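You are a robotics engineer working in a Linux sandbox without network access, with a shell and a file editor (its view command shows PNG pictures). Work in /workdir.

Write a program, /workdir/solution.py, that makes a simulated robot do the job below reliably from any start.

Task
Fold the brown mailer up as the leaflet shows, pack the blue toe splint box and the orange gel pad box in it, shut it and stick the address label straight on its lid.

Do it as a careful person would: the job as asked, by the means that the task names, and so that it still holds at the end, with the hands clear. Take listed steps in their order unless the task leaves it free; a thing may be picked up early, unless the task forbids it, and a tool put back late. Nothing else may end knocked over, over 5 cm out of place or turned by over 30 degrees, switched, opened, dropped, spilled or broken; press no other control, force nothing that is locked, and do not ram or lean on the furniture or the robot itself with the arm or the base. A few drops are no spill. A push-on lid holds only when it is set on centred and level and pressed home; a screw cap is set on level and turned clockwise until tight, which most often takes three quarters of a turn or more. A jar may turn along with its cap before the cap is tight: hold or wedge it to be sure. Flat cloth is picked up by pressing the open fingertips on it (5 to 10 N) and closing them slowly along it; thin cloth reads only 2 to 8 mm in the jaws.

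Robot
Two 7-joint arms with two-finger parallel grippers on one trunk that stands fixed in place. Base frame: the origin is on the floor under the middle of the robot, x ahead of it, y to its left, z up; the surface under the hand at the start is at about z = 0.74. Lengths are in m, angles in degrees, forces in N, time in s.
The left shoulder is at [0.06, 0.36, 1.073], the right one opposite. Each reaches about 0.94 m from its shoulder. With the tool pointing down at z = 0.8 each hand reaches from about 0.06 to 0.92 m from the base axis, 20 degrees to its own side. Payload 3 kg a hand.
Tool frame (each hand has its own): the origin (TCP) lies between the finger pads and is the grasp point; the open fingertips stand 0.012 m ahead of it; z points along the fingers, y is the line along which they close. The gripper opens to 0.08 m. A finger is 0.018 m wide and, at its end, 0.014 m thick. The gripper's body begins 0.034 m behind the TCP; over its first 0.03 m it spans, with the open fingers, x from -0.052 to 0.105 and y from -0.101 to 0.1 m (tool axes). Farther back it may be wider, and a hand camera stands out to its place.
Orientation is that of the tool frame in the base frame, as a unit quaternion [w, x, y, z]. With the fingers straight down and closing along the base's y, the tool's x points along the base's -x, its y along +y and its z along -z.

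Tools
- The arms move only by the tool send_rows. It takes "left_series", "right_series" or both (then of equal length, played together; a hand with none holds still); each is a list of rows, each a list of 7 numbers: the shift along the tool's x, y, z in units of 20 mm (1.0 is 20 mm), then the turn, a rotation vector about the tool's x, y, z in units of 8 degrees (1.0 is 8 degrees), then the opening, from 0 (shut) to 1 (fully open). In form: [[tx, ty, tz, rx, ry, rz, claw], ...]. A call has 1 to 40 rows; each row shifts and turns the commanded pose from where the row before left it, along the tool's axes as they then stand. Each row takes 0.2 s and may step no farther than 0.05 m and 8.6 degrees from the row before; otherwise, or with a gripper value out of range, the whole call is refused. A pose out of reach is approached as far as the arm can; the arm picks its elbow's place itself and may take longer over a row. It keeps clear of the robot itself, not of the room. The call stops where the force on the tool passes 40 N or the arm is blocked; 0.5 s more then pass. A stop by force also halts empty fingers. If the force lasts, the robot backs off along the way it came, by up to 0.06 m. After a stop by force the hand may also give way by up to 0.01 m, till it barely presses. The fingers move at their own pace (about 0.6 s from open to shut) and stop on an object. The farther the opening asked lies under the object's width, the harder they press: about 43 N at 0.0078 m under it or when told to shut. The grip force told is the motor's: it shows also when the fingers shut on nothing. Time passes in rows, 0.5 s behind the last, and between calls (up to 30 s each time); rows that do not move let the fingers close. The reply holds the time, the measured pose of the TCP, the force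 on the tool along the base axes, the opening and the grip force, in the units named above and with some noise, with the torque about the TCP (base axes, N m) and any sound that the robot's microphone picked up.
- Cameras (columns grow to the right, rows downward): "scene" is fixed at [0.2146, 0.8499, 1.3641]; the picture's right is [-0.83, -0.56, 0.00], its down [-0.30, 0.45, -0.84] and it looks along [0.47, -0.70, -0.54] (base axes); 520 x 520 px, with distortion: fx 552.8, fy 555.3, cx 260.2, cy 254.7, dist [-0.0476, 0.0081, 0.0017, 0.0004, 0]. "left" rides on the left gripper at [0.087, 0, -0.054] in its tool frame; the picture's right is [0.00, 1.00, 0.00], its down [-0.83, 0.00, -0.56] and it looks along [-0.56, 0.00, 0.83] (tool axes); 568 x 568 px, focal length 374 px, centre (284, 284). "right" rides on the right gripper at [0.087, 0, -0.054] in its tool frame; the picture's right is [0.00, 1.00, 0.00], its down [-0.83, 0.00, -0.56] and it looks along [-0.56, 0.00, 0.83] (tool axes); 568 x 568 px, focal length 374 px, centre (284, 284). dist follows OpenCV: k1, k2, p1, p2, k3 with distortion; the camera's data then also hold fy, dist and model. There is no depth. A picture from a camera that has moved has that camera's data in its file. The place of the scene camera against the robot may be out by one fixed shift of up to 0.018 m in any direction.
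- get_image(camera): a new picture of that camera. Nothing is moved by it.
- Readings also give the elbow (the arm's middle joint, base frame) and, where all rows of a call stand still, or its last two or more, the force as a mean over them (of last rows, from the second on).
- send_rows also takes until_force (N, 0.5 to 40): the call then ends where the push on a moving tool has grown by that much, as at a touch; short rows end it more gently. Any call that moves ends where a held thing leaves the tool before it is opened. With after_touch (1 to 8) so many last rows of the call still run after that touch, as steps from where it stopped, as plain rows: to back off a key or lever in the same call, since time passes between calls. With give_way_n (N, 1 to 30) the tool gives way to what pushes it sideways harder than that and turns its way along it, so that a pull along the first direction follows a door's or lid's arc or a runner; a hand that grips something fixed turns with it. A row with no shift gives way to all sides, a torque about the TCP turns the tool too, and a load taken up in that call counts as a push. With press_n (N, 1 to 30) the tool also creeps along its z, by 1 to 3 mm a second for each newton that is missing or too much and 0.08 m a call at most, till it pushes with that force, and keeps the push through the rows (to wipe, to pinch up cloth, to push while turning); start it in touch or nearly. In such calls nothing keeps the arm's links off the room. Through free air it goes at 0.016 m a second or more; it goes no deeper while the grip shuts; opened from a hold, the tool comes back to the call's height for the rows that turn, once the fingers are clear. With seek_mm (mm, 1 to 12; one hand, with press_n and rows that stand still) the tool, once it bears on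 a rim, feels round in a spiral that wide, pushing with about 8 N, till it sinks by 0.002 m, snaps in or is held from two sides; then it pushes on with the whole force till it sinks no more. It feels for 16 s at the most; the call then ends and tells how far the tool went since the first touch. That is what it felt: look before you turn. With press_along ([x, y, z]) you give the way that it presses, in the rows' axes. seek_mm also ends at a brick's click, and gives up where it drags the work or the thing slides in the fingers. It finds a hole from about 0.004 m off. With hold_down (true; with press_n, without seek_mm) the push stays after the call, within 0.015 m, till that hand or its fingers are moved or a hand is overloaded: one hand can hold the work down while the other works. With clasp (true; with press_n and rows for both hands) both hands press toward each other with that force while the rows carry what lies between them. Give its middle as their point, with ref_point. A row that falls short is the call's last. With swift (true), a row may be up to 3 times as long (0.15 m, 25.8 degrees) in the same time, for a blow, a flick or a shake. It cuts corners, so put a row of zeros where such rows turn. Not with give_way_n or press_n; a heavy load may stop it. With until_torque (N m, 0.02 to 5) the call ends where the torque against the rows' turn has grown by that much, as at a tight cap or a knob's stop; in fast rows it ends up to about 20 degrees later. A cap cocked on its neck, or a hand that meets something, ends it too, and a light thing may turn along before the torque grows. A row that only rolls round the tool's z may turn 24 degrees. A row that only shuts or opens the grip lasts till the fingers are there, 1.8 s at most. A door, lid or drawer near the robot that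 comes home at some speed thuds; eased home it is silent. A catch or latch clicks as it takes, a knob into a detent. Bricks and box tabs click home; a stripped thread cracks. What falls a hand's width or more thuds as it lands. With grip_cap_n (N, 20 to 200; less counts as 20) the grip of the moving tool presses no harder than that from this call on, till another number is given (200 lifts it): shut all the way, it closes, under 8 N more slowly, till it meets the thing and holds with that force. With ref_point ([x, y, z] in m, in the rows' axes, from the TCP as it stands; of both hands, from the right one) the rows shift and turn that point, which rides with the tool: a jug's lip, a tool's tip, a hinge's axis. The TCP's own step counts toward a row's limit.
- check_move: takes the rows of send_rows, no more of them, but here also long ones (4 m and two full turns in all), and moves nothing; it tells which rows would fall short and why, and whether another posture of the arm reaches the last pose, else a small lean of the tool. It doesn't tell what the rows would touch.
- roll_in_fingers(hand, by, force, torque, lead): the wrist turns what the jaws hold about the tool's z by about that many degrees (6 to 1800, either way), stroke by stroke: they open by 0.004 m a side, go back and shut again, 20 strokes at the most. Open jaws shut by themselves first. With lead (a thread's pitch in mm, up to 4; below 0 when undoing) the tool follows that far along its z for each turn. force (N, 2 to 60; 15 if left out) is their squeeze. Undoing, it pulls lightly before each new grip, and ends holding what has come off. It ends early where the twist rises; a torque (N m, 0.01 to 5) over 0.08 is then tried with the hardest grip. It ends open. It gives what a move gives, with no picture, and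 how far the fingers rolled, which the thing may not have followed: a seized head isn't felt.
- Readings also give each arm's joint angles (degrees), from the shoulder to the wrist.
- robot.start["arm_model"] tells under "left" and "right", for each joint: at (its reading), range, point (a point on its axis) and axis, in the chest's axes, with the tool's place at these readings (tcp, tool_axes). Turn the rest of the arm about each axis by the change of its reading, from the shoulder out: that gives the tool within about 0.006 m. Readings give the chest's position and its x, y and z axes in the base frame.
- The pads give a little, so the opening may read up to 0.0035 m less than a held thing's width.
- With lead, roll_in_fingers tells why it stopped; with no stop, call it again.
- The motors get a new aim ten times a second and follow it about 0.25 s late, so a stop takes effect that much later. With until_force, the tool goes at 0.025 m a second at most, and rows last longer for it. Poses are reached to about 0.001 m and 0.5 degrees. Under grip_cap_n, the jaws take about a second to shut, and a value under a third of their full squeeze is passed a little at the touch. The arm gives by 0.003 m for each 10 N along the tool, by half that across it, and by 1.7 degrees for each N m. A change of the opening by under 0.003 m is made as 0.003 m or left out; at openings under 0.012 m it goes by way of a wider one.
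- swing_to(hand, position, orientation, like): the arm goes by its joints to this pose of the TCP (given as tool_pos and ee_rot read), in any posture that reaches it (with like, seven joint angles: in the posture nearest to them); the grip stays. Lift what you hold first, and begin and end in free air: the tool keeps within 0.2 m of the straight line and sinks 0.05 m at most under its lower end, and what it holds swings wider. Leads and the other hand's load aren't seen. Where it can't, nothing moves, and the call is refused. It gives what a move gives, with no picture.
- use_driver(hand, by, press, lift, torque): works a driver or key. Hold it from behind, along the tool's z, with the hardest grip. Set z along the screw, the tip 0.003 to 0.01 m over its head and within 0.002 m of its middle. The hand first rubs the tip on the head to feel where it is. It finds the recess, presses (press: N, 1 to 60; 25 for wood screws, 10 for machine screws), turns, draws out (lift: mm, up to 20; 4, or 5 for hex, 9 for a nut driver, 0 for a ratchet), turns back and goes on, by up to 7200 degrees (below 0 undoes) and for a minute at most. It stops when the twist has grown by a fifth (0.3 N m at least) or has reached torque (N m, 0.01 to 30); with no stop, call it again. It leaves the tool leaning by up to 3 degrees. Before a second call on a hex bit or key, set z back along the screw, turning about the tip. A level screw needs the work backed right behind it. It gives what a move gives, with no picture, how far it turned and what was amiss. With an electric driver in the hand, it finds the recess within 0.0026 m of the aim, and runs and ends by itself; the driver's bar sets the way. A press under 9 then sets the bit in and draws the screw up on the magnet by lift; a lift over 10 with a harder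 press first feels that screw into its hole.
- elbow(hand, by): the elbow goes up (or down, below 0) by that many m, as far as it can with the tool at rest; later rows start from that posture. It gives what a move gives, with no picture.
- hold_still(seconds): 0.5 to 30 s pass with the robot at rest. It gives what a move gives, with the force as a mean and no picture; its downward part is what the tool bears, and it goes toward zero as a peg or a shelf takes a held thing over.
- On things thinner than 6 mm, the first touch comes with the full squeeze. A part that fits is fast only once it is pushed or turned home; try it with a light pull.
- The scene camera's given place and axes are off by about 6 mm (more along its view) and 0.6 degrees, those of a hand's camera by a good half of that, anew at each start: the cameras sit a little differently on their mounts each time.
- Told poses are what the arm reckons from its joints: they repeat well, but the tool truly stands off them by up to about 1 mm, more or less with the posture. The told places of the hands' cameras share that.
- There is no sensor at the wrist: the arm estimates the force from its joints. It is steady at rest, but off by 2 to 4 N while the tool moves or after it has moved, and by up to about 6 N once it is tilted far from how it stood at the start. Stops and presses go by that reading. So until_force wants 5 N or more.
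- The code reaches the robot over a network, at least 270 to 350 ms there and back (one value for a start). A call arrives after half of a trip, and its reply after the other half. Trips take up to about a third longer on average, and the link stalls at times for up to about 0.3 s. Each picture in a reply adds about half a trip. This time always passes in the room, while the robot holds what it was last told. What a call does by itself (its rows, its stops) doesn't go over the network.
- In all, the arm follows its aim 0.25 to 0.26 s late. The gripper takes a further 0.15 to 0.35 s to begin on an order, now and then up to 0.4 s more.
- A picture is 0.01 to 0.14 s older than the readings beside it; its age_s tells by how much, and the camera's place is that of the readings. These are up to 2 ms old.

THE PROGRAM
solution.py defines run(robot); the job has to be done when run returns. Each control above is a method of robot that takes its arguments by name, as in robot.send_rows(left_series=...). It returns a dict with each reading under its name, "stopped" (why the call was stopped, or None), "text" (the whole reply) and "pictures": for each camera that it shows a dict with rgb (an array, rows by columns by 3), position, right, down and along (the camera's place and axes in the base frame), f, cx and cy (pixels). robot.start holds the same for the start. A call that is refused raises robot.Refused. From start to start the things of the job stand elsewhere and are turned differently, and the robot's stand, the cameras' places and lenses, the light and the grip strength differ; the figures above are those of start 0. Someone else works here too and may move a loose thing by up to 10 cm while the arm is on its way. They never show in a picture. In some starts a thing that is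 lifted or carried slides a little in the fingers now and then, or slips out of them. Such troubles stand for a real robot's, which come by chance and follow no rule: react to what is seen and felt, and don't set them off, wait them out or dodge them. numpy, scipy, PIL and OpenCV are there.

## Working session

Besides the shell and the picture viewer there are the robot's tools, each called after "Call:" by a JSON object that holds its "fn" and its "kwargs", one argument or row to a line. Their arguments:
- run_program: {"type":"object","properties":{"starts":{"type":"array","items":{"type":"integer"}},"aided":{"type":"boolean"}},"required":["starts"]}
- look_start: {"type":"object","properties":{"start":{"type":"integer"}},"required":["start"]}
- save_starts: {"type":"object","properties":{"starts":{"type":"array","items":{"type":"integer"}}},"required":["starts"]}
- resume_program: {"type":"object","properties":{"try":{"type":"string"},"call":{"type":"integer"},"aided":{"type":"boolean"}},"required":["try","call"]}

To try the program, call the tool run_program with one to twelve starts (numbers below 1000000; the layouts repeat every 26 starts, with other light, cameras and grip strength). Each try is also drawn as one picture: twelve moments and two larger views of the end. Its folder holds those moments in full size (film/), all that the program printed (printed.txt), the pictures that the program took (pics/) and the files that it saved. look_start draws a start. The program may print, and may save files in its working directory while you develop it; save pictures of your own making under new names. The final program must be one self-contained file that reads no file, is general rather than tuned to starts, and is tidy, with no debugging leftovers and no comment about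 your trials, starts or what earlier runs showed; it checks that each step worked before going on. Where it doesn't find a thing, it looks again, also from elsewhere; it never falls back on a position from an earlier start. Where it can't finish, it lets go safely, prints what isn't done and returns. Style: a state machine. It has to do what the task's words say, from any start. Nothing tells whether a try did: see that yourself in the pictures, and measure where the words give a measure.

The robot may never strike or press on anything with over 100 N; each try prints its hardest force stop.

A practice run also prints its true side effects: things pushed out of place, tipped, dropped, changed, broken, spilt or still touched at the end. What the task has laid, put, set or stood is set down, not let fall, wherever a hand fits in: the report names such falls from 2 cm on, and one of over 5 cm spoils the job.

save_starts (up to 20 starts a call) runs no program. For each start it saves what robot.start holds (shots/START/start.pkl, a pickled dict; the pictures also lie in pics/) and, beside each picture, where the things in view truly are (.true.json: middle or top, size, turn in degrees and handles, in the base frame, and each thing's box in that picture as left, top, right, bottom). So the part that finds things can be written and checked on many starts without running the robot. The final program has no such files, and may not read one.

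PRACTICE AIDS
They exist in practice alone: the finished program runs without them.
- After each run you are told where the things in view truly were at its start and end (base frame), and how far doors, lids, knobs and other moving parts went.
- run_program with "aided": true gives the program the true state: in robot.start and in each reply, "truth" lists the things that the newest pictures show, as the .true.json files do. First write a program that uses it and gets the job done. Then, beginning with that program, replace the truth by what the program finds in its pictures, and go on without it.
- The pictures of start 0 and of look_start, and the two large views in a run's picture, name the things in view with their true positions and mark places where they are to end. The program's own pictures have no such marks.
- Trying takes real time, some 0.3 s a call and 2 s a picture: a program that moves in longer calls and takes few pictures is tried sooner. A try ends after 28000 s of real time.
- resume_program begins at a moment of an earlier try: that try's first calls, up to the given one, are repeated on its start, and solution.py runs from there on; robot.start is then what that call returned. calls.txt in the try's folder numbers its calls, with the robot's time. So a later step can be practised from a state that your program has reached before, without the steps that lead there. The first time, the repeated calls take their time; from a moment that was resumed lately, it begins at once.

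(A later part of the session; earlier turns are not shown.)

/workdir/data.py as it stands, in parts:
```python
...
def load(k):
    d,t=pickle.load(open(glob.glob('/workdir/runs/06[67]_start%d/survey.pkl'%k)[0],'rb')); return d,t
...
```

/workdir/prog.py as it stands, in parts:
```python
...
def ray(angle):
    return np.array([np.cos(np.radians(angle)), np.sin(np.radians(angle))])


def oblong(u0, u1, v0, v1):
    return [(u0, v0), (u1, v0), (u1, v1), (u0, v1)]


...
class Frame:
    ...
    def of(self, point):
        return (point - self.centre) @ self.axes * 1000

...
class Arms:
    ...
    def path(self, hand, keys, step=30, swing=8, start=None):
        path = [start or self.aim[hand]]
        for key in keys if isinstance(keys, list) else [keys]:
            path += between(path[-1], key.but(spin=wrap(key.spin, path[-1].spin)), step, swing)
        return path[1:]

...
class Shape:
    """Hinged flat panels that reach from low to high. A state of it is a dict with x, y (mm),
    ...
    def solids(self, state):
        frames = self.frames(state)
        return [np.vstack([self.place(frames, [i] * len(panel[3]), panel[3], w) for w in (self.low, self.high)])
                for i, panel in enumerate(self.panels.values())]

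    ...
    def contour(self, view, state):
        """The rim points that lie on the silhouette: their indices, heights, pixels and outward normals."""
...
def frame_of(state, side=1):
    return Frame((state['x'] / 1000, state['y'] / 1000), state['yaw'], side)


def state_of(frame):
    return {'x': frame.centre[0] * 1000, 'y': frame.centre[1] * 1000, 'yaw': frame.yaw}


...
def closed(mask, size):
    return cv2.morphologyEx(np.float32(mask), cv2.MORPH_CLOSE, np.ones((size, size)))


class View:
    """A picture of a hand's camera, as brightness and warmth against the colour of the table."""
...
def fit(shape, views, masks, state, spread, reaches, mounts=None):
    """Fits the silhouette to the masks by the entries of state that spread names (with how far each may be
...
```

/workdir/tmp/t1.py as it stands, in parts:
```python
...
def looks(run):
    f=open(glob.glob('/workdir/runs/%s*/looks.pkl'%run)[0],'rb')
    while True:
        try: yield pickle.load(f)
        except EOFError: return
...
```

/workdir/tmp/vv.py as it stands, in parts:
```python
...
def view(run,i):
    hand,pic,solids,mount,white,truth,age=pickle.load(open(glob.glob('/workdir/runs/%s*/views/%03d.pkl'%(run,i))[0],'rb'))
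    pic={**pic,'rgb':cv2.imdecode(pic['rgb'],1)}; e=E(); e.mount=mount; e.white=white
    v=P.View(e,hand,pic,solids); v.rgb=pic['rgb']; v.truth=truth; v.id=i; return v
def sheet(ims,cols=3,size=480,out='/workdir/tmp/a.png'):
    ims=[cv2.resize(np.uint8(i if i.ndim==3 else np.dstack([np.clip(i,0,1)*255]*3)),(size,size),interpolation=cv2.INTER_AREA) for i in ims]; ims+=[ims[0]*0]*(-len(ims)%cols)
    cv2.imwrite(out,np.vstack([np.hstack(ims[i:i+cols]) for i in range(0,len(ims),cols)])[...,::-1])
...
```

View /workdir/runs/083_start4/film.png

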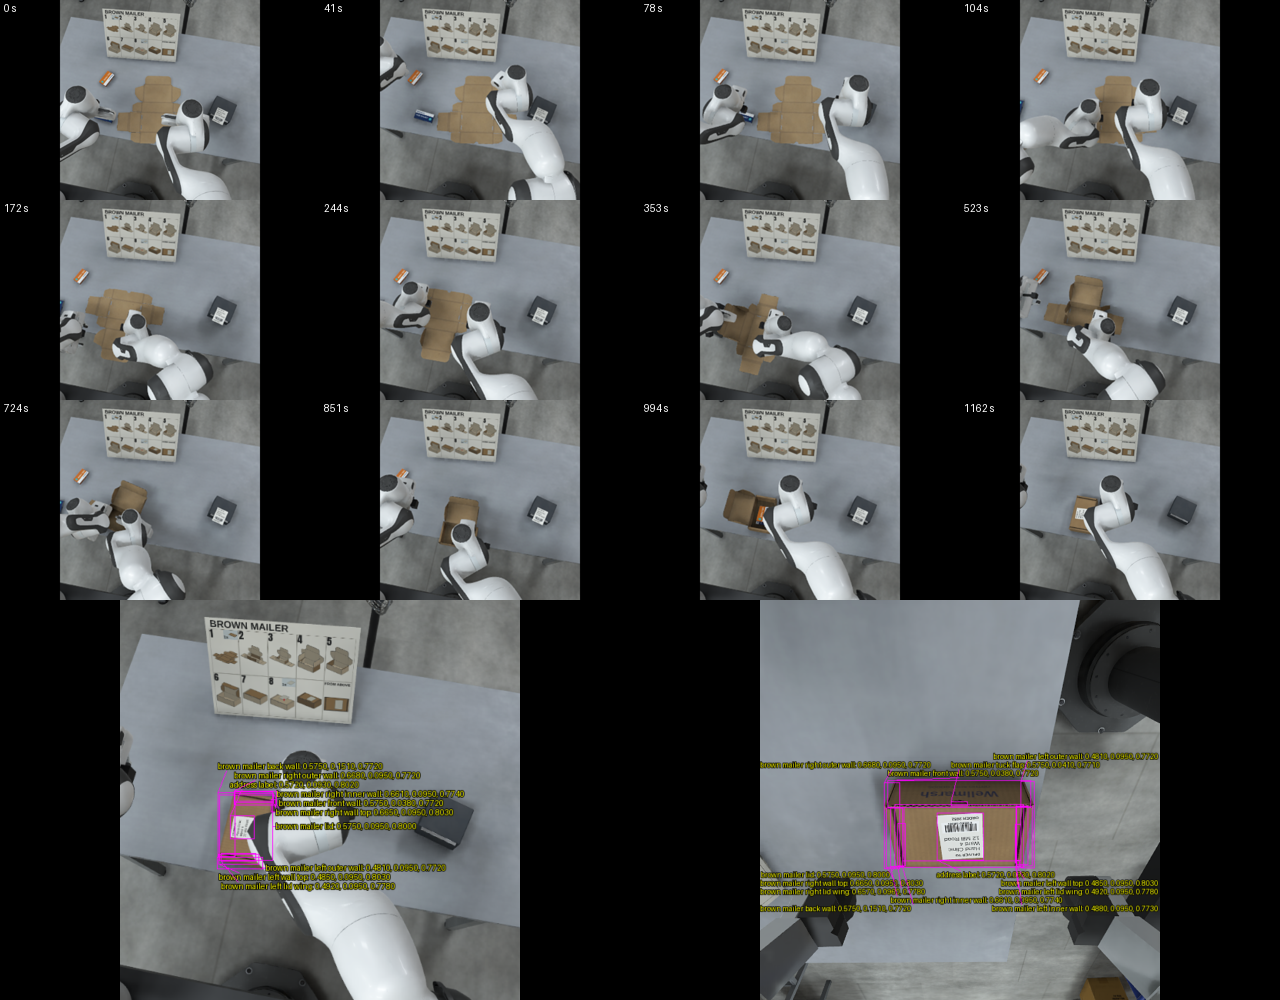

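```bash
cd /workdir && cp prog.py tmp/prog_083.py; cat tr.sh; awk '/== RIGHT_WALL/,/== PACK_BLUE/' runs/083_start0/trace.txt | sed 's/ J[-0-9,]*//' | cut -c1-170
```

```text
#!/bin/bash
# tr.sh RUNGLOB t0 t1
cd /workdir; R=$(ls -d runs/$1* | tail -1); awk -v a=${2:-0} -v b=${3:-9999} '{t=($1=="##")?$2:$1; if (t+0>0) T=t+0; if (T>=a && T<=b) print}' $R/trace.txt | cut -c1-${W:-190}
## == RIGHT_WALL t535.2 real 1369 
 537.7  L0 (-213 -3 270) F(0 -1 -1) g79.9
 539.0  R0 (213 103 269) F(-0 -2 3) g79.9
 541.8  L0 (-77 -60 170) F(1 0 -1) g79.9
 543.4  L4 (-77 -61 74) F(1 -0 -1) g34.0
##   543 track r40 q0.98 0.2s (484 131 -104.0) e(0.1 -0.9 0.0) Lbear 67/77
 546.0  L4 (-60 -58 32) F(-1 -1 -0) g34.0
 547.9  L3 (-60 -58 32) F(-1 -2 -0) g3.0 front=90 M(484 133 -104 t0)
 549.6  L4 (-29 -52 32) F(-2 0 -1) g3.0 M(480 102 -105 t0)
 553.2  R0 (186 95 150) F(-4 1 -1) g79.9 M(481 102 -105 t0)
 555.1  R5 (110 93 41) F(-2 1 -1) g0.0
 558.0  R10 (78 90 38) F(-2 0 -1) g0.0 back=88
 560.4  R7 (185 95 150) F(-2 1 -0) g0.0
 563.5  R0 (258 -46 121) F(-3 0 -0) g0.0 back=86
 565.2  R4 (258 -45 6) F(-1 -1 2) g25.2
 568.0  R7 (257 -46 -24) F(-1 -0 1) g18.9
 569.3  R2 (235 -47 -24) F(-0 -1 0) g18.9
 573.4  R16 (127 -8 86) F(0 -1 -0) g48.8 back=78 Rfear=89 Rbear=88 Router=84 Rtop=7 Rinner=6 M(482 102 -105 t0)
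 575.4  R6 (100 -8 77) F(-1 0 3) g49.2 Rbear=90 Router=90 Rtop=22 Rinner=13 M(481 102 -105 t0)
 579.3  R15 (88 -7 30) F(-6 -3 6) g34.0 Router=89 Rtop=63 Rinner=94 M(480 101 -105 t0)
 580.4  R1 (89 -3 28) F(-4 -3 4) g34.0 back=80 Rtop=61 Rinner=99 M(481 101 -105 t0)
 581.9  R1 (90 -3 28) F(-4 -2 2) g8.9 Router=90 Rinner=119
 588.8 wait R0 (90 -3 28) F(-4 -2 2) g8.9 back=81
 590.6  R1 (90 -3 27) F(-3 -1 2) g15.9 Rtop=58
 592.7  R4 (90 -3 27) F(-5 -2 2) g9.2 Rtop=60 M(480 101 -105 t0)
 594.1  R3 (89 -2 24) F(-2 -1 8) g9.2 M(481 101 -105 t0)
 595.2  R1 (89 -2 22) F(-3 -1 8) g9.2
 596.3  R1 (89 -2 21) F(0 -2 15) g9.2
 597.4  R1 (89 -2 21) F(2 -5 23) g9.2 Rtop=64 Rinner=115
 598.4  R1 (89 -2 21) F(3 -3 27) g9.6 Rtop=66 Rinner=114 M(481 102 -105 t0)
 599.5  R1 (88 -2 20) F(4 -4 30) g9.6 Rtop=68 Rinner=111
 600.5  R1 (88 -1 20) F(3 -4 29) g9.6
 601.6  R1 (88 -1 20) F(4 -5 32) g10.0 Rtop=72 Rinner=108
 604.5 wait R0 (88 -1 19) F(2 -3 30) g10.0 back=83 Rtop=80 Rinner=100
##   604 TEXT heard: click, click
 606.2  R4 (90 -3 20) F(-4 0 1) g9.6 back=88 M(480 101 -106 t0)
 607.7  R1 (90 -2 20) F(-1 -1 2) g33.7 M(480 102 -105 t0)
 609.3  R4 (89 -2 19) F(3 -3 18) g33.7
 610.6  R2 (91 -3 24) F(-1 -2 2) g33.7
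 614.1  R13 (166 -2 121) F(-2 -1 -1) g33.7
 616.4  R3 (167 -2 181) F(-2 -2 2) g79.9 M(480 101 -105 t0)
 620.2  R0 (212 106 270) F(-2 -3 1) g79.9 M(480 102 -105 t0)
 621.8  L1 (-60 -58 32) F(-1 -0 -2) g33.7
 624.2  L8 (-79 -58 160) F(2 0 -1) g33.7
 626.3  L2 (-78 -57 170) F(0 -0 -2) g79.9 R2 (212 106 270) F(-1 -2 0) g79.9
 628.5  L0 (-212 -7 270) F(0 -1 -1) g79.9
##   628 track l41,r42 q1.00 0.4s (481 102 -105.1) e(1.0 -0.2 -0.1) Lbear 66/77 Router 90/90? Rtop 103/80 Rinner 83/99?
## == LEFT_WALL t628.5 real 1658 
 632.7  R0 (76 -61 189) F(-1 0 2) g79.9
 634.5  R4 (77 -59 74) F(-3 -0 1) g34.0
##   634 track l43 q0.98 0.2s (482 102 -105.1) e(1.5 0.3 -0.1) Lbear 67/77 Rtop 104/80 Rinner 83/99
 637.0  R4 (60 -56 32) F(-1 -1 2) g34.0
 639.0  R3 (60 -56 32) F(-2 -2 2) g3.0 M(481 101 -105 t0)
 641.9  R10 (194 -62 32) F(-2 -1 2) g3.0 M(426 -10 -90 t0)
 645.1  L0 (-257 -50 120) F(-1 -1 -1) g79.9
 646.8  L4 (-257 -51 6) F(-1 -1 0) g25.2
 649.6  L7 (-254 -52 -24) F(-1 -0 -2) g19.2
 651.0  L2 (-234 -52 -23) F(-4 1 -3) g18.9 M(426 -11 -90 t0)
 655.0  L16 (-127 -9 86) F(-2 -1 -1) g50.0 Lfear=89 Lbear=89 Louter=85 Ltop=7 Linner=6
 657.1  L6 (-100 -8 78) F(-3 -0 -1) g50.0 Louter=90 Ltop=24 Linner=13
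 661.0  L15 (-89 -7 29) F(4 -1 1) g33.7 Ltop=99 Linner=59 M(426 -10 -90 t0)
 662.1  L1 (-89 -3 28) F(4 -3 -0) g34.0
 663.5  L1 (-90 -2 30) F(-0 -3 6) g9.2 Ltop=76 Linner=104 M(426 -11 -90 t0)
 670.4 wait M(426 -10 -90 t0)
 672.6  L1 (-91 -2 30) F(1 -1 -1) g16.3 Ltop=78 Linner=102
 674.9  L4 (-91 -2 30) F(1 -1 -1) g9.6
 676.3  L3 (-90 -3 23) F(0 -2 4) g9.6 Ltop=81 Linner=100 M(426 -11 -90 t0)
##   676 TEXT heard: click, click
 677.4  L1 (-90 -2 23) F(1 -2 4) g9.6
 679.3  L1 (-90 -2 23) F(2 -1 -0) g33.7 M(426 -10 -90 t0)
 681.0  L4 (-89 -3 18) F(1 -2 15) g33.7 Ltop=89 Linner=92
 682.3  L2 (-90 -3 25) F(1 0 -1) g33.7
 685.7  L13 (-167 -1 121) F(0 -1 -2) g33.7 back=89
 688.0  L4 (-167 -2 189) F(0 -2 0) g79.9
 691.6  L0 (-220 54 270) F(-0 -0 -1) g79.9
 693.1  R1 (60 -56 31) F(-1 -1 1) g33.7
 695.6  R8 (80 -57 174) F(-1 -0 1) g33.7
 697.6  L2 (-220 54 270) F(-0 -2 -1) g79.9 R2 (79 -57 188) F(-2 -0 1) g79.9
 700.5  R0 (220 54 270) F(-1 -1 1) g79.9
##   700 track l44,r45 q0.98 0.5s (427 -10 -89.9) e(0.6 -0.3 0.1) Lbear 67/90 Rtop 104/80 Rinner 83/99 Louter 88/90 Ltop 104/88 Linner 83/91
## == PACK_BLUE t700.5 real 1894 
```

```bash
cd /workdir && cat tmp/vv.py; cat > tmp/lb.py <<'E'
import sys,pickle,glob; sys.path.insert(0,'/workdir')
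import prog as P, numpy as np
def stream(f):
    with open(f,'rb') as o:
        while True:
            try: yield pickle.load(o)
            except EOFError: return
for k in (0,1,2,4,5,6,7,8,9,10,11,12):
    d='/workdir/runs/083_start%d'%k
    L=[l for l in stream(d+'/looks.pkl') if l[0] in('label_over_lid','find_label')]
    v=L[1][1][0]; hand,pic,solids,mount,white,truth,age=pickle.load(open(d+'/views/%03d.pkl'%v,'rb'))
    f0=pickle.load(open(d+'/views/%03d.pkl'%L[0][1][0],'rb'))[5]['address label']
    fe=pickle.load(open(d+'/views/%03d.pkl'%L[-1][1][0],'rb'))[5]
    fing=np.vstack(solids[2:4] if 0 else solids[4:8]); 
    a=solids[4]; x=a[4]-a[0]; z=a[1]-a[0]
    hy=np.degrees(np.arctan2(z[1],z[0]))-90
    t=truth['address label']; m=truth['brown mailer']
    print(k,v,'skew %.0f'%(hy-m['yaw']),'x',np.sign(x[0]),'feeder yaw',f0['yaw'],'held yaw %.1f'%(t['yaw']-m['yaw']),'tilt',t.get('tilt'),'seen %.1f'%(L[1][3]['yaw']-m['yaw']),'droop %.0f'%L[1][3]['droop'],'final %.1f'%(fe['address label']['yaw']-fe['brown mailer']['yaw']))
print(t)
E
python3 tmp/lb.py
```

```text
import sys,glob,pickle,cv2,numpy as np
sys.path.insert(0,'/workdir')
import prog as P
class E: pass
def view(run,i):
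    hand,pic,solids,mount,white,truth,age=pickle.load(open(glob.glob('/workdir/runs/%s*/views/%03d.pkl'%(run,i))[0],'rb'))
    pic={**pic,'rgb':cv2.imdecode(pic['rgb'],1)}; e=E(); e.mount=mount; e.white=white
    v=P.View(e,hand,pic,solids); v.rgb=pic['rgb']; v.truth=truth; v.id=i; return v
def sheet(ims,cols=3,size=480,out='/workdir/tmp/a.png'):
    ims=[cv2.resize(np.uint8(i if i.ndim==3 else np.dstack([np.clip(i,0,1)*255]*3)),(size,size),interpolation=cv2.INTER_AREA) for i in ims]; ims+=[ims[0]*0]*(-len(ims)%cols)
    cv2.imwrite(out,np.vstack([np.hstack(ims[i:i+cols]) for i in range(0,len(ims),cols)])[...,::-1])
if __name__=='__main__':
    ims=[]
    for a in sys.argv[2:]:
        im=view(sys.argv[1],int(a)).rgb.copy(); cv2.putText(im,a,(5,22),0,.8,(255,0,0),2); ims.append(im)
    sheet(ims,3 if len(ims)>4 or len(ims)==3 else 2,440 if len(ims)>4 else 500)
0 64 skew -14 x 1.0 feeder yaw -103.0 held yaw -3.0 tilt 35 seen 0.8 droop -28 final -2.0
1 66 skew -15 x 1.0 feeder yaw -116.0 held yaw -5.0 tilt 35 seen -1.4 droop -39 final -1.0
2 67 skew 30 x -1.0 feeder yaw -86.0 held yaw 6.0 tilt 35 seen -1.0 droop -42 final 3.0
4 78 skew 30 x -1.0 feeder yaw -107.0 held yaw 8.0 tilt 35 seen 2.2 droop -42 final 4.0
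5 88 skew -1 x -1.0 feeder yaw -54.0 held yaw 0.0 tilt 35 seen -0.7 droop -28 final 0.0
6 66 skew -1 x -1.0 feeder yaw -58.0 held yaw 0.0 tilt 35 seen -0.6 droop -32 final 0.0
7 75 skew -15 x 1.0 feeder yaw -118.0 held yaw -2.0 tilt 35 seen 2.2 droop -33 final -2.0
8 73 skew -15 x 1.0 feeder yaw -103.0 held yaw -2.0 tilt 35 seen 2.9 droop -38 final -3.0
9 64 skew -0 x -1.0 feeder yaw -58.0 held yaw 0.0 tilt 35 seen -0.5 droop -34 final 0.0
10 67 skew 15 x -1.0 feeder yaw -68.0 held yaw 3.0 tilt 35 seen -1.2 droop -32 final 3.0
11 64 skew -15 x 1.0 feeder yaw -105.0 held yaw -2.0 tilt 35 seen 2.4 droop -35 final -3.0
12 78 skew -0 x -1.0 feeder yaw -65.0 held yaw 0.0 tilt 35 seen -0.7 droop -32 final 0.0
{'name': 'address label', 'centre': [0.528, 0.105, 0.844], 'size': [0.06, 0.08, 0.0], 'yaw': 0.0, 'tilt': 35, 'foot_top_z': [0.821, 0.866]}
```

```bash
cd /workdir && cat > tmp/lb2.py <<'E'
import sys,pickle,glob; sys.path.insert(0,'/workdir'); sys.path.insert(0,'/workdir/tmp')
import prog as P, numpy as np
from vv import view,sheet
import cv2
def stream(f):
    with open(f,'rb') as o:
        while True:
            try: yield pickle.load(o)
            except EOFError: return
def lol(views, expected, height, droop, skew):
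    shape = P.Shape({'droop': (None, (0, -P.LABEL_GRIP), P.ray(90+skew), P.oblong(-30, 30, -40, 40))}, height, height + 0.2, 4)
    masks = [P.closed((1 - view.brown) * np.clip((view.light - 0.6) / 0.3, 0, 1), 7) for view in views]
    spread = {'x': 6, 'y': 6, 'yaw': 10, 'droop': 15 if droop else 0.1}
    return P.fit(shape, views, masks, {**P.state_of(expected), 'droop': droop}, spread, (28, 14, 6, 3)),shape
ims=[]
for k,skew in zip((0,1,2,4,5,6,7,8,9,10,11,12),(-15,-15,30,30,0,0,-15,-15,0,15,-15,0)):
    d='/workdir/runs/083_start%d'%k
    L=[l for l in stream(d+'/looks.pkl') if l[0] in('label_over_lid','find_label')]
    v=view('083_start%d/'%k if 0 else '083_start%d'%k+'' ,L[1][1][0]) if k!=1 else None
    if v is None:
        hand,pic,solids,mount,white,truth,age=pickle.load(open(d+'/views/%03d.pkl'%L[1][1][0],'rb'))
        class E: pass
        pic={**pic,'rgb':cv2.imdecode(pic['rgb'],1)}; e=E(); e.mount=mount; e.white=white; v=P.View(e,hand,pic,solids); v.rgb=pic['rgb']
    f,h,dr=L[1][2]
    (s,q),shape=lol([v],f,h,dr,skew)
    dev=L[1][3]['yaw']-f.yaw; fin=L[-1][3]['yaw']-L[-1][2][0].yaw
    print(k,'skew',skew,'q %.2f'%q,'dev',np.round(f.of(P.frame_of(s).centre)[:2],1),'yaw %.1f droop %.0f'%(s['yaw']-f.yaw,s['droop']),' uncorrected final %.1f'%(fin+dev),' residual %.1f'%(fin+dev-(s['yaw']-f.yaw)))
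    im=v.rgb.copy()
    for p in shape.contour(v,s)[2]: cv2.circle(im,tuple(np.int32(p)),1,(255,0,0),-1)
    ims.append(im)
sheet(ims[:4]+ims[6:8],3,440)
E
python3 tmp/lb2.py
```

```text
0 skew -15 q 0.80 dev [-1.3 -0.5] yaw -1.4 droop -27  uncorrected final -1.9  residual -0.4
1 skew -15 q 0.90 dev [2.8 3.4] yaw -3.5 droop -33  uncorrected final -3.0  residual 0.5
2 skew 30 q 0.87 dev [-1.3 -0.9] yaw 2.0 droop -31  uncorrected final 2.0  residual 0.0
4 skew 30 q 0.88 dev [-1.5  1. ] yaw 4.2 droop -31  uncorrected final 5.1  residual 0.9
5 skew 0 q 0.79 dev [ 2.7 -1.3] yaw -0.4 droop -28  uncorrected final 0.2  residual 0.5
6 skew 0 q 0.79 dev [5.  0.6] yaw -0.2 droop -32  uncorrected final -0.4  residual -0.3
7 skew -15 q 0.79 dev [1.3 0. ] yaw -0.3 droop -32  uncorrected final 0.0  residual 0.3
8 skew -15 q 0.83 dev [1.8 1.3] yaw 0.4 droop -35  uncorrected final -0.6  residual -1.0
9 skew 0 q 0.77 dev [ 0.3 -1.1] yaw -0.3 droop -34  uncorrected final 0.3  residual 0.5
10 skew 15 q 0.83 dev [0.1 1. ] yaw 1.0 droop -30  uncorrected final 2.1  residual 1.0
11 skew -15 q 0.93 dev [-1.6  0.2] yaw 0.3 droop -33  uncorrected final -0.5  residual -0.7
12 skew 0 q 0.79 dev [ 0.4 -1.8] yaw -0.1 droop -32  uncorrected final 0.5  residual 0.6
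```

View /workdir/tmp/a.png

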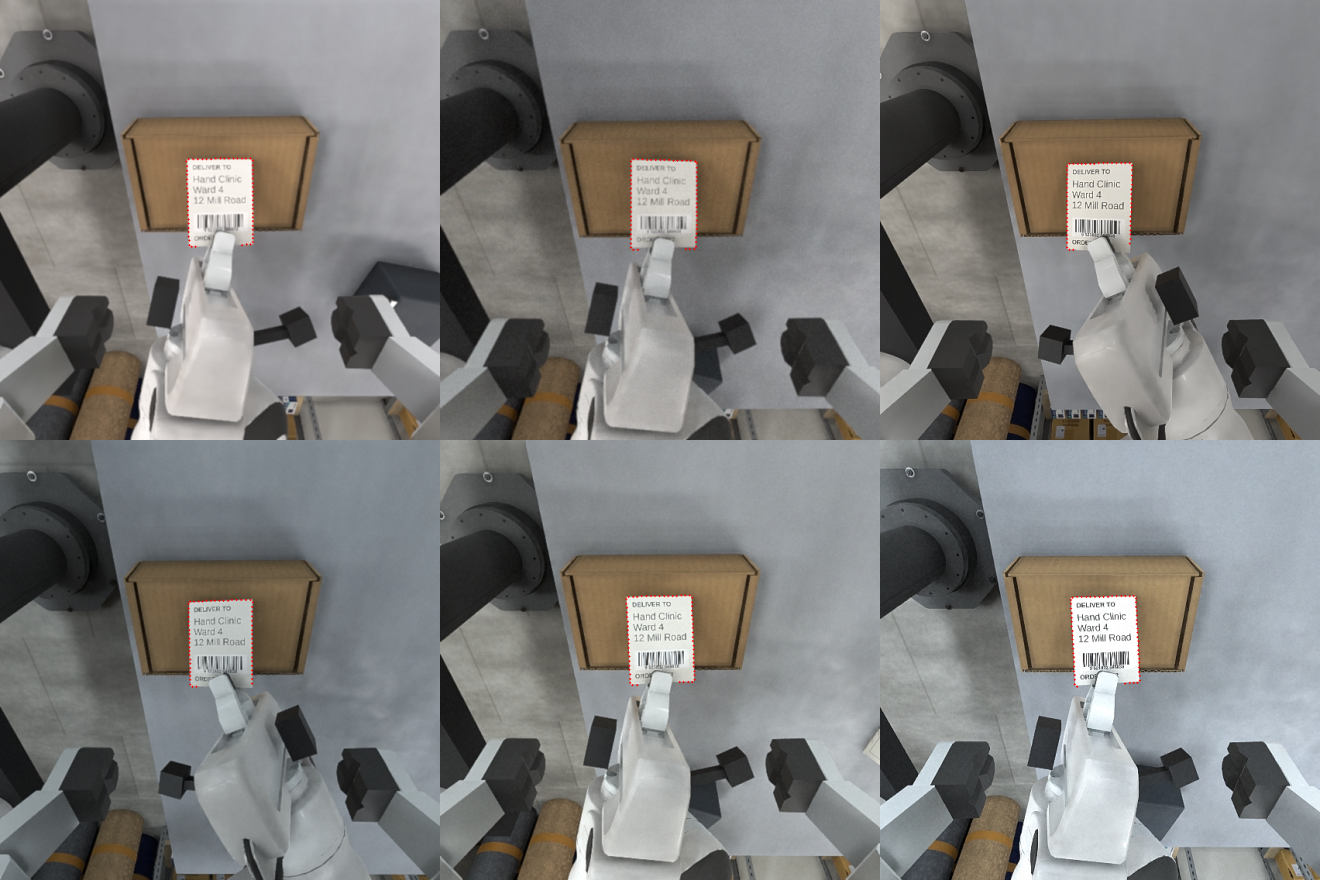

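```bash
cd /workdir && ./tr.sh 083_start0 905 945; echo; awk '/_over_lid l67 /,/== DAB/' runs/083_start2/trace.txt | cut -c1-170;  echo; awk '/_over_lid l75 /,/== DAB/' runs/083_start7/trace.txt | cut -c1-170; ls runs/083_start0/pics | tail -22
```

```text
 909.2  R21 (2 -16 120) F(0 2 -0) g0.4 J-28,75,62,108,-141,-2,-32
 912.1  L0 (1 61 269) F(-0 -1 -0) g79.5 J-7,-4,30,130,2,53,-68
##   912 track l64 q0.96 0.2s (525 95 0.7) e(0.6 0.6 0.7) Rfear 79/90 Rtop 90/77 Rinner 82/102 Linner 82/91
##   912 track l64 q0.96 0.2s (525 95 0.7) e(0.6 0.6 0.7) Rfear 79/90 Rtop 90/77 Rinner 82/102 Linner 82/91
##   912 _over_lid l64 q0.82 0.0s dev(-2.6 -0.3 0.1) droop -28 e(0.4 4.7 3.8)
 914.6  R3 (5 -16 108) F(-1 3 0) g0.4
 917.9  R12 (3 -23 79) F(-1 4 -1) g0.4
 922.0  L16 (0 21 75) F(1 1 -1) g0.0 J-4,23,29,136,42,18,-106
 923.9  L5 (1 21 69) F(1 -2 8) g0.0
 925.0  L1 (1 21 69) F(-2 0 11) g0.0
 927.7  L14 (1 21 67) F(2 0 -1) g0.0 R14 (3 -20 83) F(-0 2 -2) g19.2
##   928 TEXT stopped in row 4 (left hand): the force on the tool passed its limit at 40 N (the readings are from after the stop); the commanded pose is now the measured one
## 928 PRINT Could not lay the label on the lid: a hand was stopped: stopped in row 4 (left hand): the force on the tool passed its limit at 40 N (th.
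 930.6  R1 (3 -20 85) F(1 3 3) g30.0
 932.7  R6 (-11 -71 113) F(1 2 -1) g30.3 M(523 91 0 t0)
 935.0  L1 (1 20 67) F(2 -0 -1) g30.0
 937.1  L6 (1 45 121) F(0 -1 -1) g30.0
 938.9  R5 (-11 -71 201) F(1 3 -2) g30.3 J-39,60,65,119,-131,-7,-34
 940.6  L4 (0 45 200) F(1 -0 -2) g30.0 J-7,2,28,138,39,37,-99
## == LABEL1 t940.6 real 2438 
 942.7  L2 (0 45 200) F(1 -0 -2) g79.9 R2 (-11 -71 200) F(0 3 -2) g79.9
 944.9  L0 (3 270 270) F(-1 1 -1) g79.9 J-1,-11,0,138,0,52,-91

##   962 _over_lid l67 q0.82 0.0s dev(2.0 2.6 -0.8) droop -42 e(1.9 8.0 -7.0)
 964.6  R3 (-5 -20 107) F(2 0 2) g0.4
 967.9  R12 (-2 -26 78) F(2 1 2) g0.4
 972.1  L16 (1 21 75) F(-1 1 -0) g0.0 J11,21,14,134,52,22,-113
 974.0  L5 (1 21 71) F(-3 1 15) g0.0
 975.0  L1 (1 21 71) F(-3 0 13) g0.0
 980.2  L15 (0 22 67) F(-1 1 6) g0.0 R15 (9 -43 89) F(1 1 1) g23.9
 981.9  L4 (0 22 67) F(-1 1 5) g0.0 R4 (47 -107 159) F(2 1 1) g23.9
 983.1  L2 (1 21 81) F(-1 -0 -3) g0.0
## == DAB t983.1 real 2578 

##   1031 _over_lid l75 q0.82 0.0s dev(-0.5 0.6 2.0) droop -33 e(-0.1 5.6 4.2)
1033.8  R3 (1 -17 108) F(1 -0 -3) g0.4
1037.0  R12 (-1 -25 78) F(-0 -1 -2) g0.4
1041.1  L16 (-0 22 74) F(1 1 -1) g0.0 J-7,23,31,137,41,18,-108
1043.0  L5 (0 22 69) F(-3 -0 9) g0.0
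1048.1  L15 (0 21 67) F(-3 -1 7) g0.0 R15 (-7 -43 90) F(3 -1 -1) g23.8
1049.7  L4 (0 21 67) F(-3 -1 7) g0.0 R4 (-29 -116 160) F(2 -0 -2) g23.8 J-46,69,67,124,-141,-1,-33
1051.0  L2 (-0 22 79) F(-1 0 -3) g0.0
## == DAB t1051.0 real 2621 
444_left.json
444_left.png
445_right.json
445_right.png
447_scene.json
447_scene.png
448_left.json
448_left.png
449_right.json
449_right.png
459_left.json
459_left.png
460_right.json
460_right.png
463_left.json
463_left.png
464_right.json
464_right.png
497_left.json
497_left.png
498_right.json
498_right.png
```

```bash
cd /workdir && awk '{t=($1=="##")?$2:$1; if (t+0>0) T=t+0; if (T>=20 && T<=75) print}' runs/083_start1/trace.txt | cut -c1-190; echo; ./tr.sh 083_start4 670 756 | sed 's/ J[-0-9,]*//'
```

```text
##   20 good l1,l3 q0.89/0.89 0.2s blue e(-0.0 -1.2 -0.8)
##   20 good l1,l3 q0.89/0.89 0.1s orange e(0.3 -2.1 -0.1)
##   20 feeder r2,r4 q0.29/0.54 0.1s (555 -301 -116.2)
## == CLEAR t19.5 real 45 edge 0.400 left 0.748 lane 0.10
## == WINGS t19.5 real 45 
  27.8  L26 (-124 -1 10) F(1 -1 0) g79.9 J8,52,-1,86,2,42,24 R26 (222 237 270) F(2 0 1) g79.9 J8,1,26,126,-0,54,-55
  29.8  L6 (-125 -0 3) F(3 -3 11) g79.9 M(644 233 -163 t0)
  31.1  L2 (-125 0 3) F(6 -4 18) g79.9
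  32.1  L1 (-126 0 3) F(7 -4 20) g79.9 M(644 232 -163 t0)
##   32 track r9 q0.99 0.1s (644 232 -163.0) e(-0.3 -0.1 -0.0)
  38.9  L27 (29 -20 3) F(-7 0 18) g79.9 J14,35,-2,123,2,22,28 M(496 201 -161 t0)
  40.9  L2 (-124 2 22) F(0 0 -0) g79.9 M(492 201 -160 t0)
##   41 track r10 q0.99 0.1s (492 201 -160.6) e(-0.4 -0.5 -0.6)
  43.4  L5 (-124 -1 8) F(-1 -0 0) g79.9 R5 (130 411 270) F(1 0 1) g79.9 J1,-11,15,139,4,52,-77
  45.4  L6 (-124 -0 3) F(4 -3 16) g79.9 M(492 201 -161 t0)
  46.4  L1 (-124 -0 3) F(4 -4 20) g79.9 M(492 201 -160 t0)
  51.5  L40 (-126 97 4) F(-1 2 1) g79.9 J14,42,6,109,-8,30,6 M(529 192 161 t0)
##   52 TEXT stopped in row 22 (left hand): the force on the tool passed its limit at 40 N (the readings are from after the stop); the commanded pose is now the measured one
## 52 PRINT Could not crease the wings of the lid: a hand was stopped: stopped in row 22 (left hand): the force on the tool passed its limit at 40 N (t.
  54.0  L1 (-127 97 4) F(-1 1 -0) g79.9 M(529 193 161 t0)
  56.0  L6 (-127 97 63) F(0 0 0) g79.9
  58.2  L7 (-127 97 201) F(-1 0 -1) g79.9 J12,20,9,110,-4,50,4
## == WINGS1 t58.2 real 141 
  59.5  L2 (-127 97 200) F(-0 0 -1) g79.9 R2 (130 411 270) F(1 1 0) g79.9
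  62.8  L0 (-73 -158 270) F(1 -1 -1) g79.9 J-3,-14,1,141,0,52,-92
  64.8  R0 (73 257 270) F(1 1 1) g79.9 J24,1,9,125,-0,54,-57
##   65 track l11,r12 q0.13/0.98 0.5s (528 192 161.1) e(-0.9 -0.7 0.1)
  69.9  L14 (-125 1 9) F(0 1 0) g79.9 J15,41,5,109,-6,31,4 R14 (-119 420 270) F(1 1 1) g79.9 J16,-11,-1,139,-0,52,-75
  72.0  L6 (-126 1 3) F(6 0 15) g79.9 M(530 192 161 t0)
  73.0  L1 (-126 1 3) F(5 0 18) g79.9
##   73 track r13 q0.98 0.1s (530 192 161.2) e(-0.5 -0.0 0.2)

 670.6  R1 (89 -2 28) F(6 -5 25) g9.1
 671.6  R1 (88 -2 28) F(7 -6 28) g9.1 M(532 101 -104 t0)
 672.8  R1 (88 -2 28) F(8 -6 30) g9.1
 675.6 wait R0 (88 -1 28) F(7 -5 30) g9.1 M(532 102 -104 t0)
 676.6  R1 (88 -1 28) F(6 -5 31) g9.1
 679.5 wait R0 (88 -1 27) F(4 -4 30) g9.1 Rtop=67 Rinner=113
 680.6  R1 (88 -0 27) F(5 -5 31) g9.1 M(533 102 -104 t0)
 683.4 wait R0 (87 -0 27) F(5 -4 31) g9.1
 685.2 wait Rtop=70 Rinner=110 M(532 101 -104 t0)
##   685 TEXT stopped (right hand): the force on the tool passed its limit at 45 N (the readings are from after the stop); the commanded pose is now the measured one
 687.9  R1 (88 -1 20) F(2 -2 7) g9.3
 689.4  R3 (89 -1 27) F(0 1 -4) g9.7 Rtop=68 Rinner=112 M(532 99 -105 t2)
 690.9  R1 (88 -1 29) F(-1 -0 0) g33.8 Router=89 Rtop=58 Rinner=102 M(532 100 -105 t1)
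 692.2  R2 (89 -0 35) F(-1 2 -1) g33.8 Rtop=57 M(531 100 -105 t1)
 693.7  R1 (89 -0 35) F(-1 2 -1) g8.9 Router=90 Rtop=61 Rinner=118
 700.6 wait
 702.0  R1 (88 -1 35) F(-2 1 -1) g16.1 Rtop=59 Rinner=111
 703.9  R4 (88 -1 35) F(0 2 -1) g8.9 Rtop=61 Rinner=118
 705.4  R3 (88 -1 31) F(3 1 4) g8.9 M(531 101 -105 t0)
 706.5  R1 (88 -0 31) F(5 -0 11) g8.9
 707.5  R1 (88 -0 31) F(8 -2 18) g8.9 M(532 101 -104 t0)
 708.6  R1 (88 0 30) F(9 -1 22) g8.9 M(532 102 -104 t0)
 709.7  R1 (88 0 28) F(9 -0 22) g9.1
 710.8  R1 (88 1 26) F(9 -0 22) g9.1
 711.8  R1 (88 1 24) F(8 1 22) g9.1
 712.9  R1 (87 1 22) F(7 0 22) g9.1 Rtop=63 Rinner=116
 715.8 wait R0 (87 1 21) F(6 1 21) g9.1
 718.6 wait R0 (87 1 21) F(5 1 20) g9.1 Rtop=66 Rinner=114
 721.5 wait R0 (87 2 21) F(5 1 20) g9.1
 724.3 wait R0 (87 2 21) F(5 1 20) g9.1
 726.3  R5 (89 -1 26) F(2 2 -1) g9.1 M(531 100 -105 t1)
 727.7  R1 (88 -1 29) F(-1 1 -1) g34.4 Router=89 Rtop=56 Rinner=103
 729.0  R2 (89 -1 36) F(-1 1 -0) g34.4 Rtop=54
 730.5  R1 (89 -1 35) F(-0 2 -0) g8.7 Router=90 Rtop=59 Rinner=121
 737.3 wait
 739.1  R1 (88 -1 35) F(-2 1 -1) g16.1 Rinner=113
 741.0  R4 (88 -1 35) F(1 2 -0) g9.3 Rinner=119 M(531 101 -105 t1)
 742.5  R3 (88 -1 31) F(2 1 4) g9.3 M(531 101 -105 t0)
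 743.5  R1 (88 -0 29) F(4 0 4) g9.1 Rtop=61 M(532 101 -105 t0)
 745.0  R1 (88 -0 27) F(2 1 -1) g9.1 Rinner=117
##   745 TEXT stopped in row 1 (right hand): the held thing left the tool; the commanded pose is now the measured one
 746.2  R2 (89 -1 20) F(0 1 9) g9.3 Rtop=66 Rinner=114 M(531 101 -105 t0)
 747.3  R1 (89 -1 20) F(3 -2 15) g9.5 Rtop=71 Rinner=109
 748.4  R1 (89 -1 20) F(3 -1 21) g9.9 Rtop=72 Rinner=107
 749.5  R1 (88 -1 19) F(5 -3 25) g10.3 Rtop=77 Rinner=102
 750.5  R1 (88 -1 19) F(6 -4 28) g10.4 Rtop=80 Rinner=99
##   750 TEXT heard: click, click
 752.2  R4 (89 -2 20) F(-1 1 -2) g9.5 back=88 Rtop=82 M(531 100 -105 t0)
 753.7  R1 (90 -2 21) F(1 0 -0) g33.4 M(532 101 -105 t0)
 755.4  R4 (88 -2 18) F(1 -2 12) g33.4 M(532 101 -104 t0)
```

```bash
cd /workdir && for k in 1 2 5 6 7 8 9 10 11 12; do echo "--- $k"; awk '/== RIGHT_WALL/,/== LEFT_WALL/' runs/083_start$k/trace.txt | sed 's/ J[-0-9,]*//; s/ M([^)]*)//' | awk '/R15 \(8/,/click/' | cut -c1-90 | awk '{printf "%s |", $0} END {print ""}' | sed 's/  */ /g; s/R[0-9]* ([0-9]* [-0-9]* /(/g' | cut -c1-900; done; awk '/== LEFT_WALL/,/== PACK_B/' runs/083_start7/trace.txt | sed 's/ J[-0-9,]*//; s/ M([^)]*)//' | awk '/L15 \(-/,/click/' | cut -c1-90
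```

```text
--- 1
 583.4 (30) F(-2 -1 2) g33.8 back=82 Router=89 Rtop=70 Rinner=90 | 584.4 (29) F(-2 -2 1) g33.8 Rinner=92 | 585.8 (29) F(-1 -0 -0) g9.4 Rinner=111 | 592.6 wait | 594.4 (29) F(-1 -1 0) g16.2 Rtop=65 Rinner=108 | 596.5 (29) F(-1 -0 0) g9.4 Router=90 Rinner=115 | 597.9 (24) F(2 -0 3) g9.4 | 598.9 (21) F(1 -0 2) g9.4 | 599.9 (20) F(3 -1 7) g9.4 Rtop=66 | 601.0 (20) F(3 -1 14) g9.7 Rtop=69 Rinner=110 | 602.0 (20) F(3 -3 19) g10.1 Rtop=71 Rinner=108 | 603.1 (19) F(6 -4 26) g10.4 Rtop=76 Rinner=103 | 604.1 (19) F(6 -5 29) g10.4 back=83 Rtop=80 Rinner=99 |## 604 TEXT heard: click, click |
--- 2
 626.5 (31) F(-2 1 6) g34.0 back=80 Router=89 Rtop=66 Rinner=93 | 627.7 (29) F(-1 -1 3) g34.0 Rtop=64 Rinner=98 | 629.2 (28) F(-3 -1 1) g9.2 Rinner=114 | 636.1 wait L0 (-59 -57 32) F(5 -0 -0) g2.9 back=82 Router=90 Rinner=116 | 638.8 (28) F(1 0 1) g16.0 Rtop=61 Rinner=113 | 640.9 (28) F(-0 0 1) g9.2 Rinner=118 | 642.4 (25) F(0 -1 7) g9.2 | 643.5 (23) F(-2 -1 7) g9.2 Rtop=63 | 644.5 (22) F(2 -2 12) g9.2 Rinner=116 | 645.6 (21) F(2 -1 19) g9.2 Rtop=65 Rinner=114 | 646.8 (21) F(4 -3 24) g9.4 Rtop=68 Rinner=112 | 647.8 (21) F(5 -4 29) g9.7 Rtop=70 Rinner=109 | 649.0 (20) F(6 -4 32) g9.9 Rtop=73 Rinner=106 | 651.9 wait (19) F(5 -3 30) g9.9 back=88 Rtop=80 Rinner=99 |## 652 TEXT heard: click, click |
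--- 5
 638.5 (30) F(-2 0 5) g34.0 Router=89 Rtop=65 Rinner=92 | 639.6 (28) F(-1 -1 2) g34.0 back=80 Rtop=63 Rinner=97 | 641.1 (28) F(0 0 1) g9.2 Rinner=115 | 648.0 wait back=82 Router=90 Rinner=117 | 649.7 (28) F(0 -0 1) g16.2 Rtop=60 Rinner=113 | 651.6 (28) F(-0 0 1) g9.2 Rinner=119 | 653.1 (23) F(1 0 5) g9.2 Rtop=61 | 654.1 (21) F(2 -0 5) g9.2 | 655.2 (21) F(1 1 10) g9.2 | 656.3 (20) F(4 -1 18) g9.5 Rtop=65 Rinner=115 | 657.4 (20) F(6 -2 24) g9.7 Rtop=67 Rinner=112 | 658.4 (19) F(7 -3 27) g10.0 Rtop=70 Rinner=109 | 659.5 (19) F(8 -4 30) g10.3 Rtop=73 Rinner=106 | 660.6 (19) F(6 -4 31) g10.5 Rtop=77 Rinner=102 | 663.4 wait (18) F(7 -2 30) g10.5 back=88 Rtop=82 Rinner=98 |## 663 TEXT heard: click, click |
--- 6
 590.6 (30) F(-1 -0 5) g34.2 Router=89 Rtop=62 Rinner=95 | 591.6 (29) F(-1 -2 3) g34.2 back=80 Rtop=60 Rinner=100 | 593.1 (28) F(-2 -1 2) g9.0 Router=90 Rinner=120 | 600.0 wait L0 (-59 -56 32) F(4 1 2) g2.9 back=81 | 601.4 (28) F(1 -2 2) g16.2 Rtop=57 | 603.2 (28) F(-0 -2 1) g9.3 Rtop=59 | 604.7 (25) F(0 -3 6) g9.3 | 605.8 (22) F(-1 -1 5) g9.3 | 606.8 (21) F(-0 -1 9) g9.3 Rtop=61 | 608.0 (21) F(2 -3 15) g9.3 Rinner=117 | 609.0 (20) F(5 -4 23) g9.3 Rtop=65 Rinner=115 | 610.0 (20) F(6 -3 27) g9.6 Rtop=68 Rinner=112 | 611.0 (20) F(7 -4 29) g9.9 Rtop=70 Rinner=109 | 612.1 (19) F(7 -4 31) g10.1 Rtop=75 Rinner=104 | 615.0 wait L0 (-60 -57 32) F(-3 2 3) g2.9 (19) F(7 -4 29) g10.1 back=88 Rtop=82 |## 615 TEXT heard: click, click |
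--- 7
 627.1 (31) F(-3 -0 4) g34.5 Router=89 Rtop=71 Rinner=86 | 628.3 (29) F(-3 -1 2) g34.5 Rtop=69 Rinner=91 | 629.8 (29) F(-2 0 2) g9.5 back=81 Rinner=110 | 636.8 wait | 638.2 (29) F(-3 -0 2) g16.5 Rtop=64 Rinner=108 | 640.5 (29) F(-1 0 1) g9.0 Router=90 Rinner=115 | 642.0 (28) F(3 -3 14) g9.0 | 643.0 (28) F(4 -4 21) g9.0 | 644.0 (28) F(6 -6 28) g9.0 | 645.1 (28) F(5 -5 28) g9.0 | 646.2 (28) F(5 -4 29) g9.0 | 648.0 (20) F(4 -2 14) g9.5 Rtop=70 Rinner=109 | 649.0 (20) F(6 -3 21) g9.9 back=83 Rtop=73 Rinner=106 | 650.1 (19) F(5 -3 25) g10.1 Rtop=78 Rinner=101 | 651.2 (19) F(6 -3 30) g10.6 Rtop=81 Rinner=99 |## 651 TEXT heard: click, click |
--- 8

--- 9
 595.3 (29) F(-2 -1 4) g34.3 Router=89 Rtop=64 Rinner=94 | 596.3 (28) F(-3 -2 2) g34.3 back=80 Rtop=62 Rinner=99 | 597.7 (27) F(-3 -2 1) g8.8 Router=90 Rinner=119 | 604.6 wait back=82 | 606.0 (27) F(-1 -1 0) g16.1 Rtop=58 | 608.1 (27) F(-2 -1 1) g9.0 Rtop=60 | 609.6 (24) F(-2 -1 6) g9.0 | 610.7 (21) F(-1 -1 6) g9.2 | 611.7 (21) F(2 -3 14) g9.2 | 612.8 (20) F(4 -5 21) g9.5 Rtop=65 Rinner=115 | 614.0 (20) F(6 -6 26) g9.7 Rtop=67 Rinner=113 | 615.0 (20) F(5 -4 27) g9.7 Rtop=68 Rinner=111 | 616.1 (20) F(5 -4 30) g9.9 Rtop=71 Rinner=108 | 617.1 (20) F(6 -5 32) g10.1 Rtop=75 Rinner=104 | 620.0 wait (19) F(5 -4 30) g9.9 back=88 Rtop=81 Rinner=99 |## 620 TEXT heard: click, click |
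--- 10
 605.1 (30) F(-2 0 3) g34.6 Router=89 Rtop=65 Rinner=92 | 606.1 (29) F(-2 -1 1) g34.6 Rtop=63 Rinner=96 | 607.5 (28) F(-2 -1 0) g8.9 back=80 Router=90 Rinner=117 | 614.3 wait Rtop=61 Rinner=119 | 616.2 (28) F(-1 0 -0) g16.1 Rtop=58 Rinner=117 | 618.0 (28) F(-2 0 -0) g9.1 Rtop=60 Rinner=120 | 619.4 (26) F(-2 -0 5) g9.1 | 620.4 (22) F(-2 0 6) g9.1 | 621.4 (21) F(-1 -1 8) g9.1 | 622.4 (21) F(2 -2 14) g9.1 Rtop=62 Rinner=118 | 623.4 (20) F(4 -4 21) g9.4 back=82 Rtop=65 Rinner=115 | 624.4 (20) F(6 -5 26) g9.6 Rtop=67 Rinner=112 | 625.4 (20) F(7 -6 28) g9.8 Rtop=70 Rinner=110 | 626.4 (20) F(7 -6 30) g10.1 Rtop=72 Rinner=107 | 629.2 wait (19) F(7 -5 29) g10.1 back=86 Rtop=80 Rinner=99 |## 629 TEXT heard: click, click |
--- 11
 561.5 (31) F(-2 -3 9) g34.8 Router=89 Rtop=60 Rinner=97 | 562.5 (29) F(0 -5 6) g34.8 back=79 Rtop=58 Rinner=101 | 564.0 (28) F(-2 -4 1) g8.9 Router=90 Rinner=121 | 570.8 wait L0 (-59 -56 32) F(6 0 -0) g2.8 (28) F(-2 -4 1) g8.9 back=81 | 572.6 (28) F(0 -4 1) g16.2 Rtop=56 | 574.6 (28) F(-0 -5 1) g9.5 Rtop=59 | 576.1 (24) F(-1 -3 6) g9.4 | 577.1 (21) F(0 -2 6) g9.4 Rtop=60 Rinner=119 | 578.1 (21) F(1 -3 11) g9.2 | 579.2 (21) F(3 -4 18) g9.4 Rtop=62 Rinner=117 | 580.2 (20) F(5 -6 23) g9.5 Rtop=65 Rinner=114 | 581.3 (20) F(6 -6 28) g9.8 Rtop=68 Rinner=111 | 582.3 (20) F(7 -7 31) g10.1 Rtop=71 Rinner=108 | 585.2 wait (19) F(6 -6 29) g10.3 back=83 Rtop=80 Rinner=99 |## 585 TEXT heard: click, click |
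--- 12
 606.9 (28) F(1 -0 5) g33.0 Router=89 Rtop=67 Rinner=94 | 607.9 (28) F(-1 -3 0) g33.2 back=81 Rinner=98 | 609.4 (28) F(-3 -1 -0) g9.1 Rinner=113 | 616.2 wait back=82 | 618.0 (28) F(-1 -2 0) g16.2 Rtop=63 | 620.0 (28) F(-1 -2 0) g9.2 Rinner=116 | 621.5 (24) F(1 -0 4) g9.2 | 622.5 (21) F(1 -1 6) g9.2 | 623.6 (21) F(4 -3 12) g9.2 Rtop=66 Rinner=114 | 624.6 (20) F(5 -3 16) g9.5 | 625.7 (20) F(6 -4 24) g9.9 Rtop=70 Rinner=109 | 626.8 (20) F(7 -5 30) g10.2 Rtop=73 Rinner=106 | 629.6 wait (19) F(7 -4 28) g10.1 back=88 Rtop=81 Rinner=99 |## 630 TEXT heard: click, click |
 716.0  L15 (-90 -6 29) F(2 -1 -0) g33.7 Ltop=99 Linner=59
 717.1  L1 (-90 -4 28) F(2 -3 -1) g33.4
 718.5  L1 (-88 -3 30) F(6 -4 2) g18.7 Ltop=89 Linner=75
 725.4 wait L0 (-88 -3 30) F(5 -4 2) g17.2 R0 (58 -56 32) F(-4 4 -1) g2.9 Ltop=84 Linner=8
 727.6  L1 (-88 -3 30) F(2 -0 -1) g15.8 Ltop=79 Linner=90
 729.4  L4 (-89 -3 31) F(3 1 -1) g14.5 Ltop=76 Linner=95
 730.9  L3 (-88 -3 29) F(4 -2 13) g14.3 Ltop=74 Linner=97
 732.0  L1 (-89 -3 29) F(2 -6 23) g14.3
 733.2  L1 (-89 -2 27) F(-0 -6 26) g14.3 Linner=100
 734.2  L1 (-89 -1 23) F(0 -3 19) g13.9 Ltop=72 Linner=102
 735.5  L1 (-89 -1 20) F(0 -0 20) g13.2 Linner=104
 736.6  L1 (-89 -1 20) F(-1 -6 26) g13.2
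 737.7  L1 (-89 -1 20) F(-2 -3 29) g13.2
 738.8  L1 (-89 -1 20) F(-3 -3 32) g13.2
 741.7 wait L0 (-89 -1 20) F(-4 -4 33) g13.0
 744.6 wait L0 (-89 -1 20) F(-3 -3 34) g13.0
 747.5 wait L0 (-89 -1 20) F(-3 -3 32) g12.8
 750.4 wait L0 (-89 -0 20) F(-4 -3 34) g12.5 R0 (59 -57 32) F(0 3 -2) g2.9
 752.7  L4 (-91 -2 20) F(-0 1 -1) g9.5 Linner=108
 754.2  L1 (-90 -3 21) F(1 0 -1) g34.5 Ltop=76 Linner=104
 755.6  L2 (-90 -3 28) F(2 -0 -2) g34.5
 757.1  L1 (-90 -3 28) F(0 -0 -2) g9.5 Ltop=78
 764.0 wait
 765.5  L1 (-90 -3 28) F(2 -1 -3) g16.5 Linner=102
 767.6  L4 (-90 -3 28) F(0 -0 -2) g9.5
 769.1  L3 (-90 -2 28) F(-2 -4 13) g9.5 Ltop=80 Linner=100
##   769 TEXT heard: click, click
```

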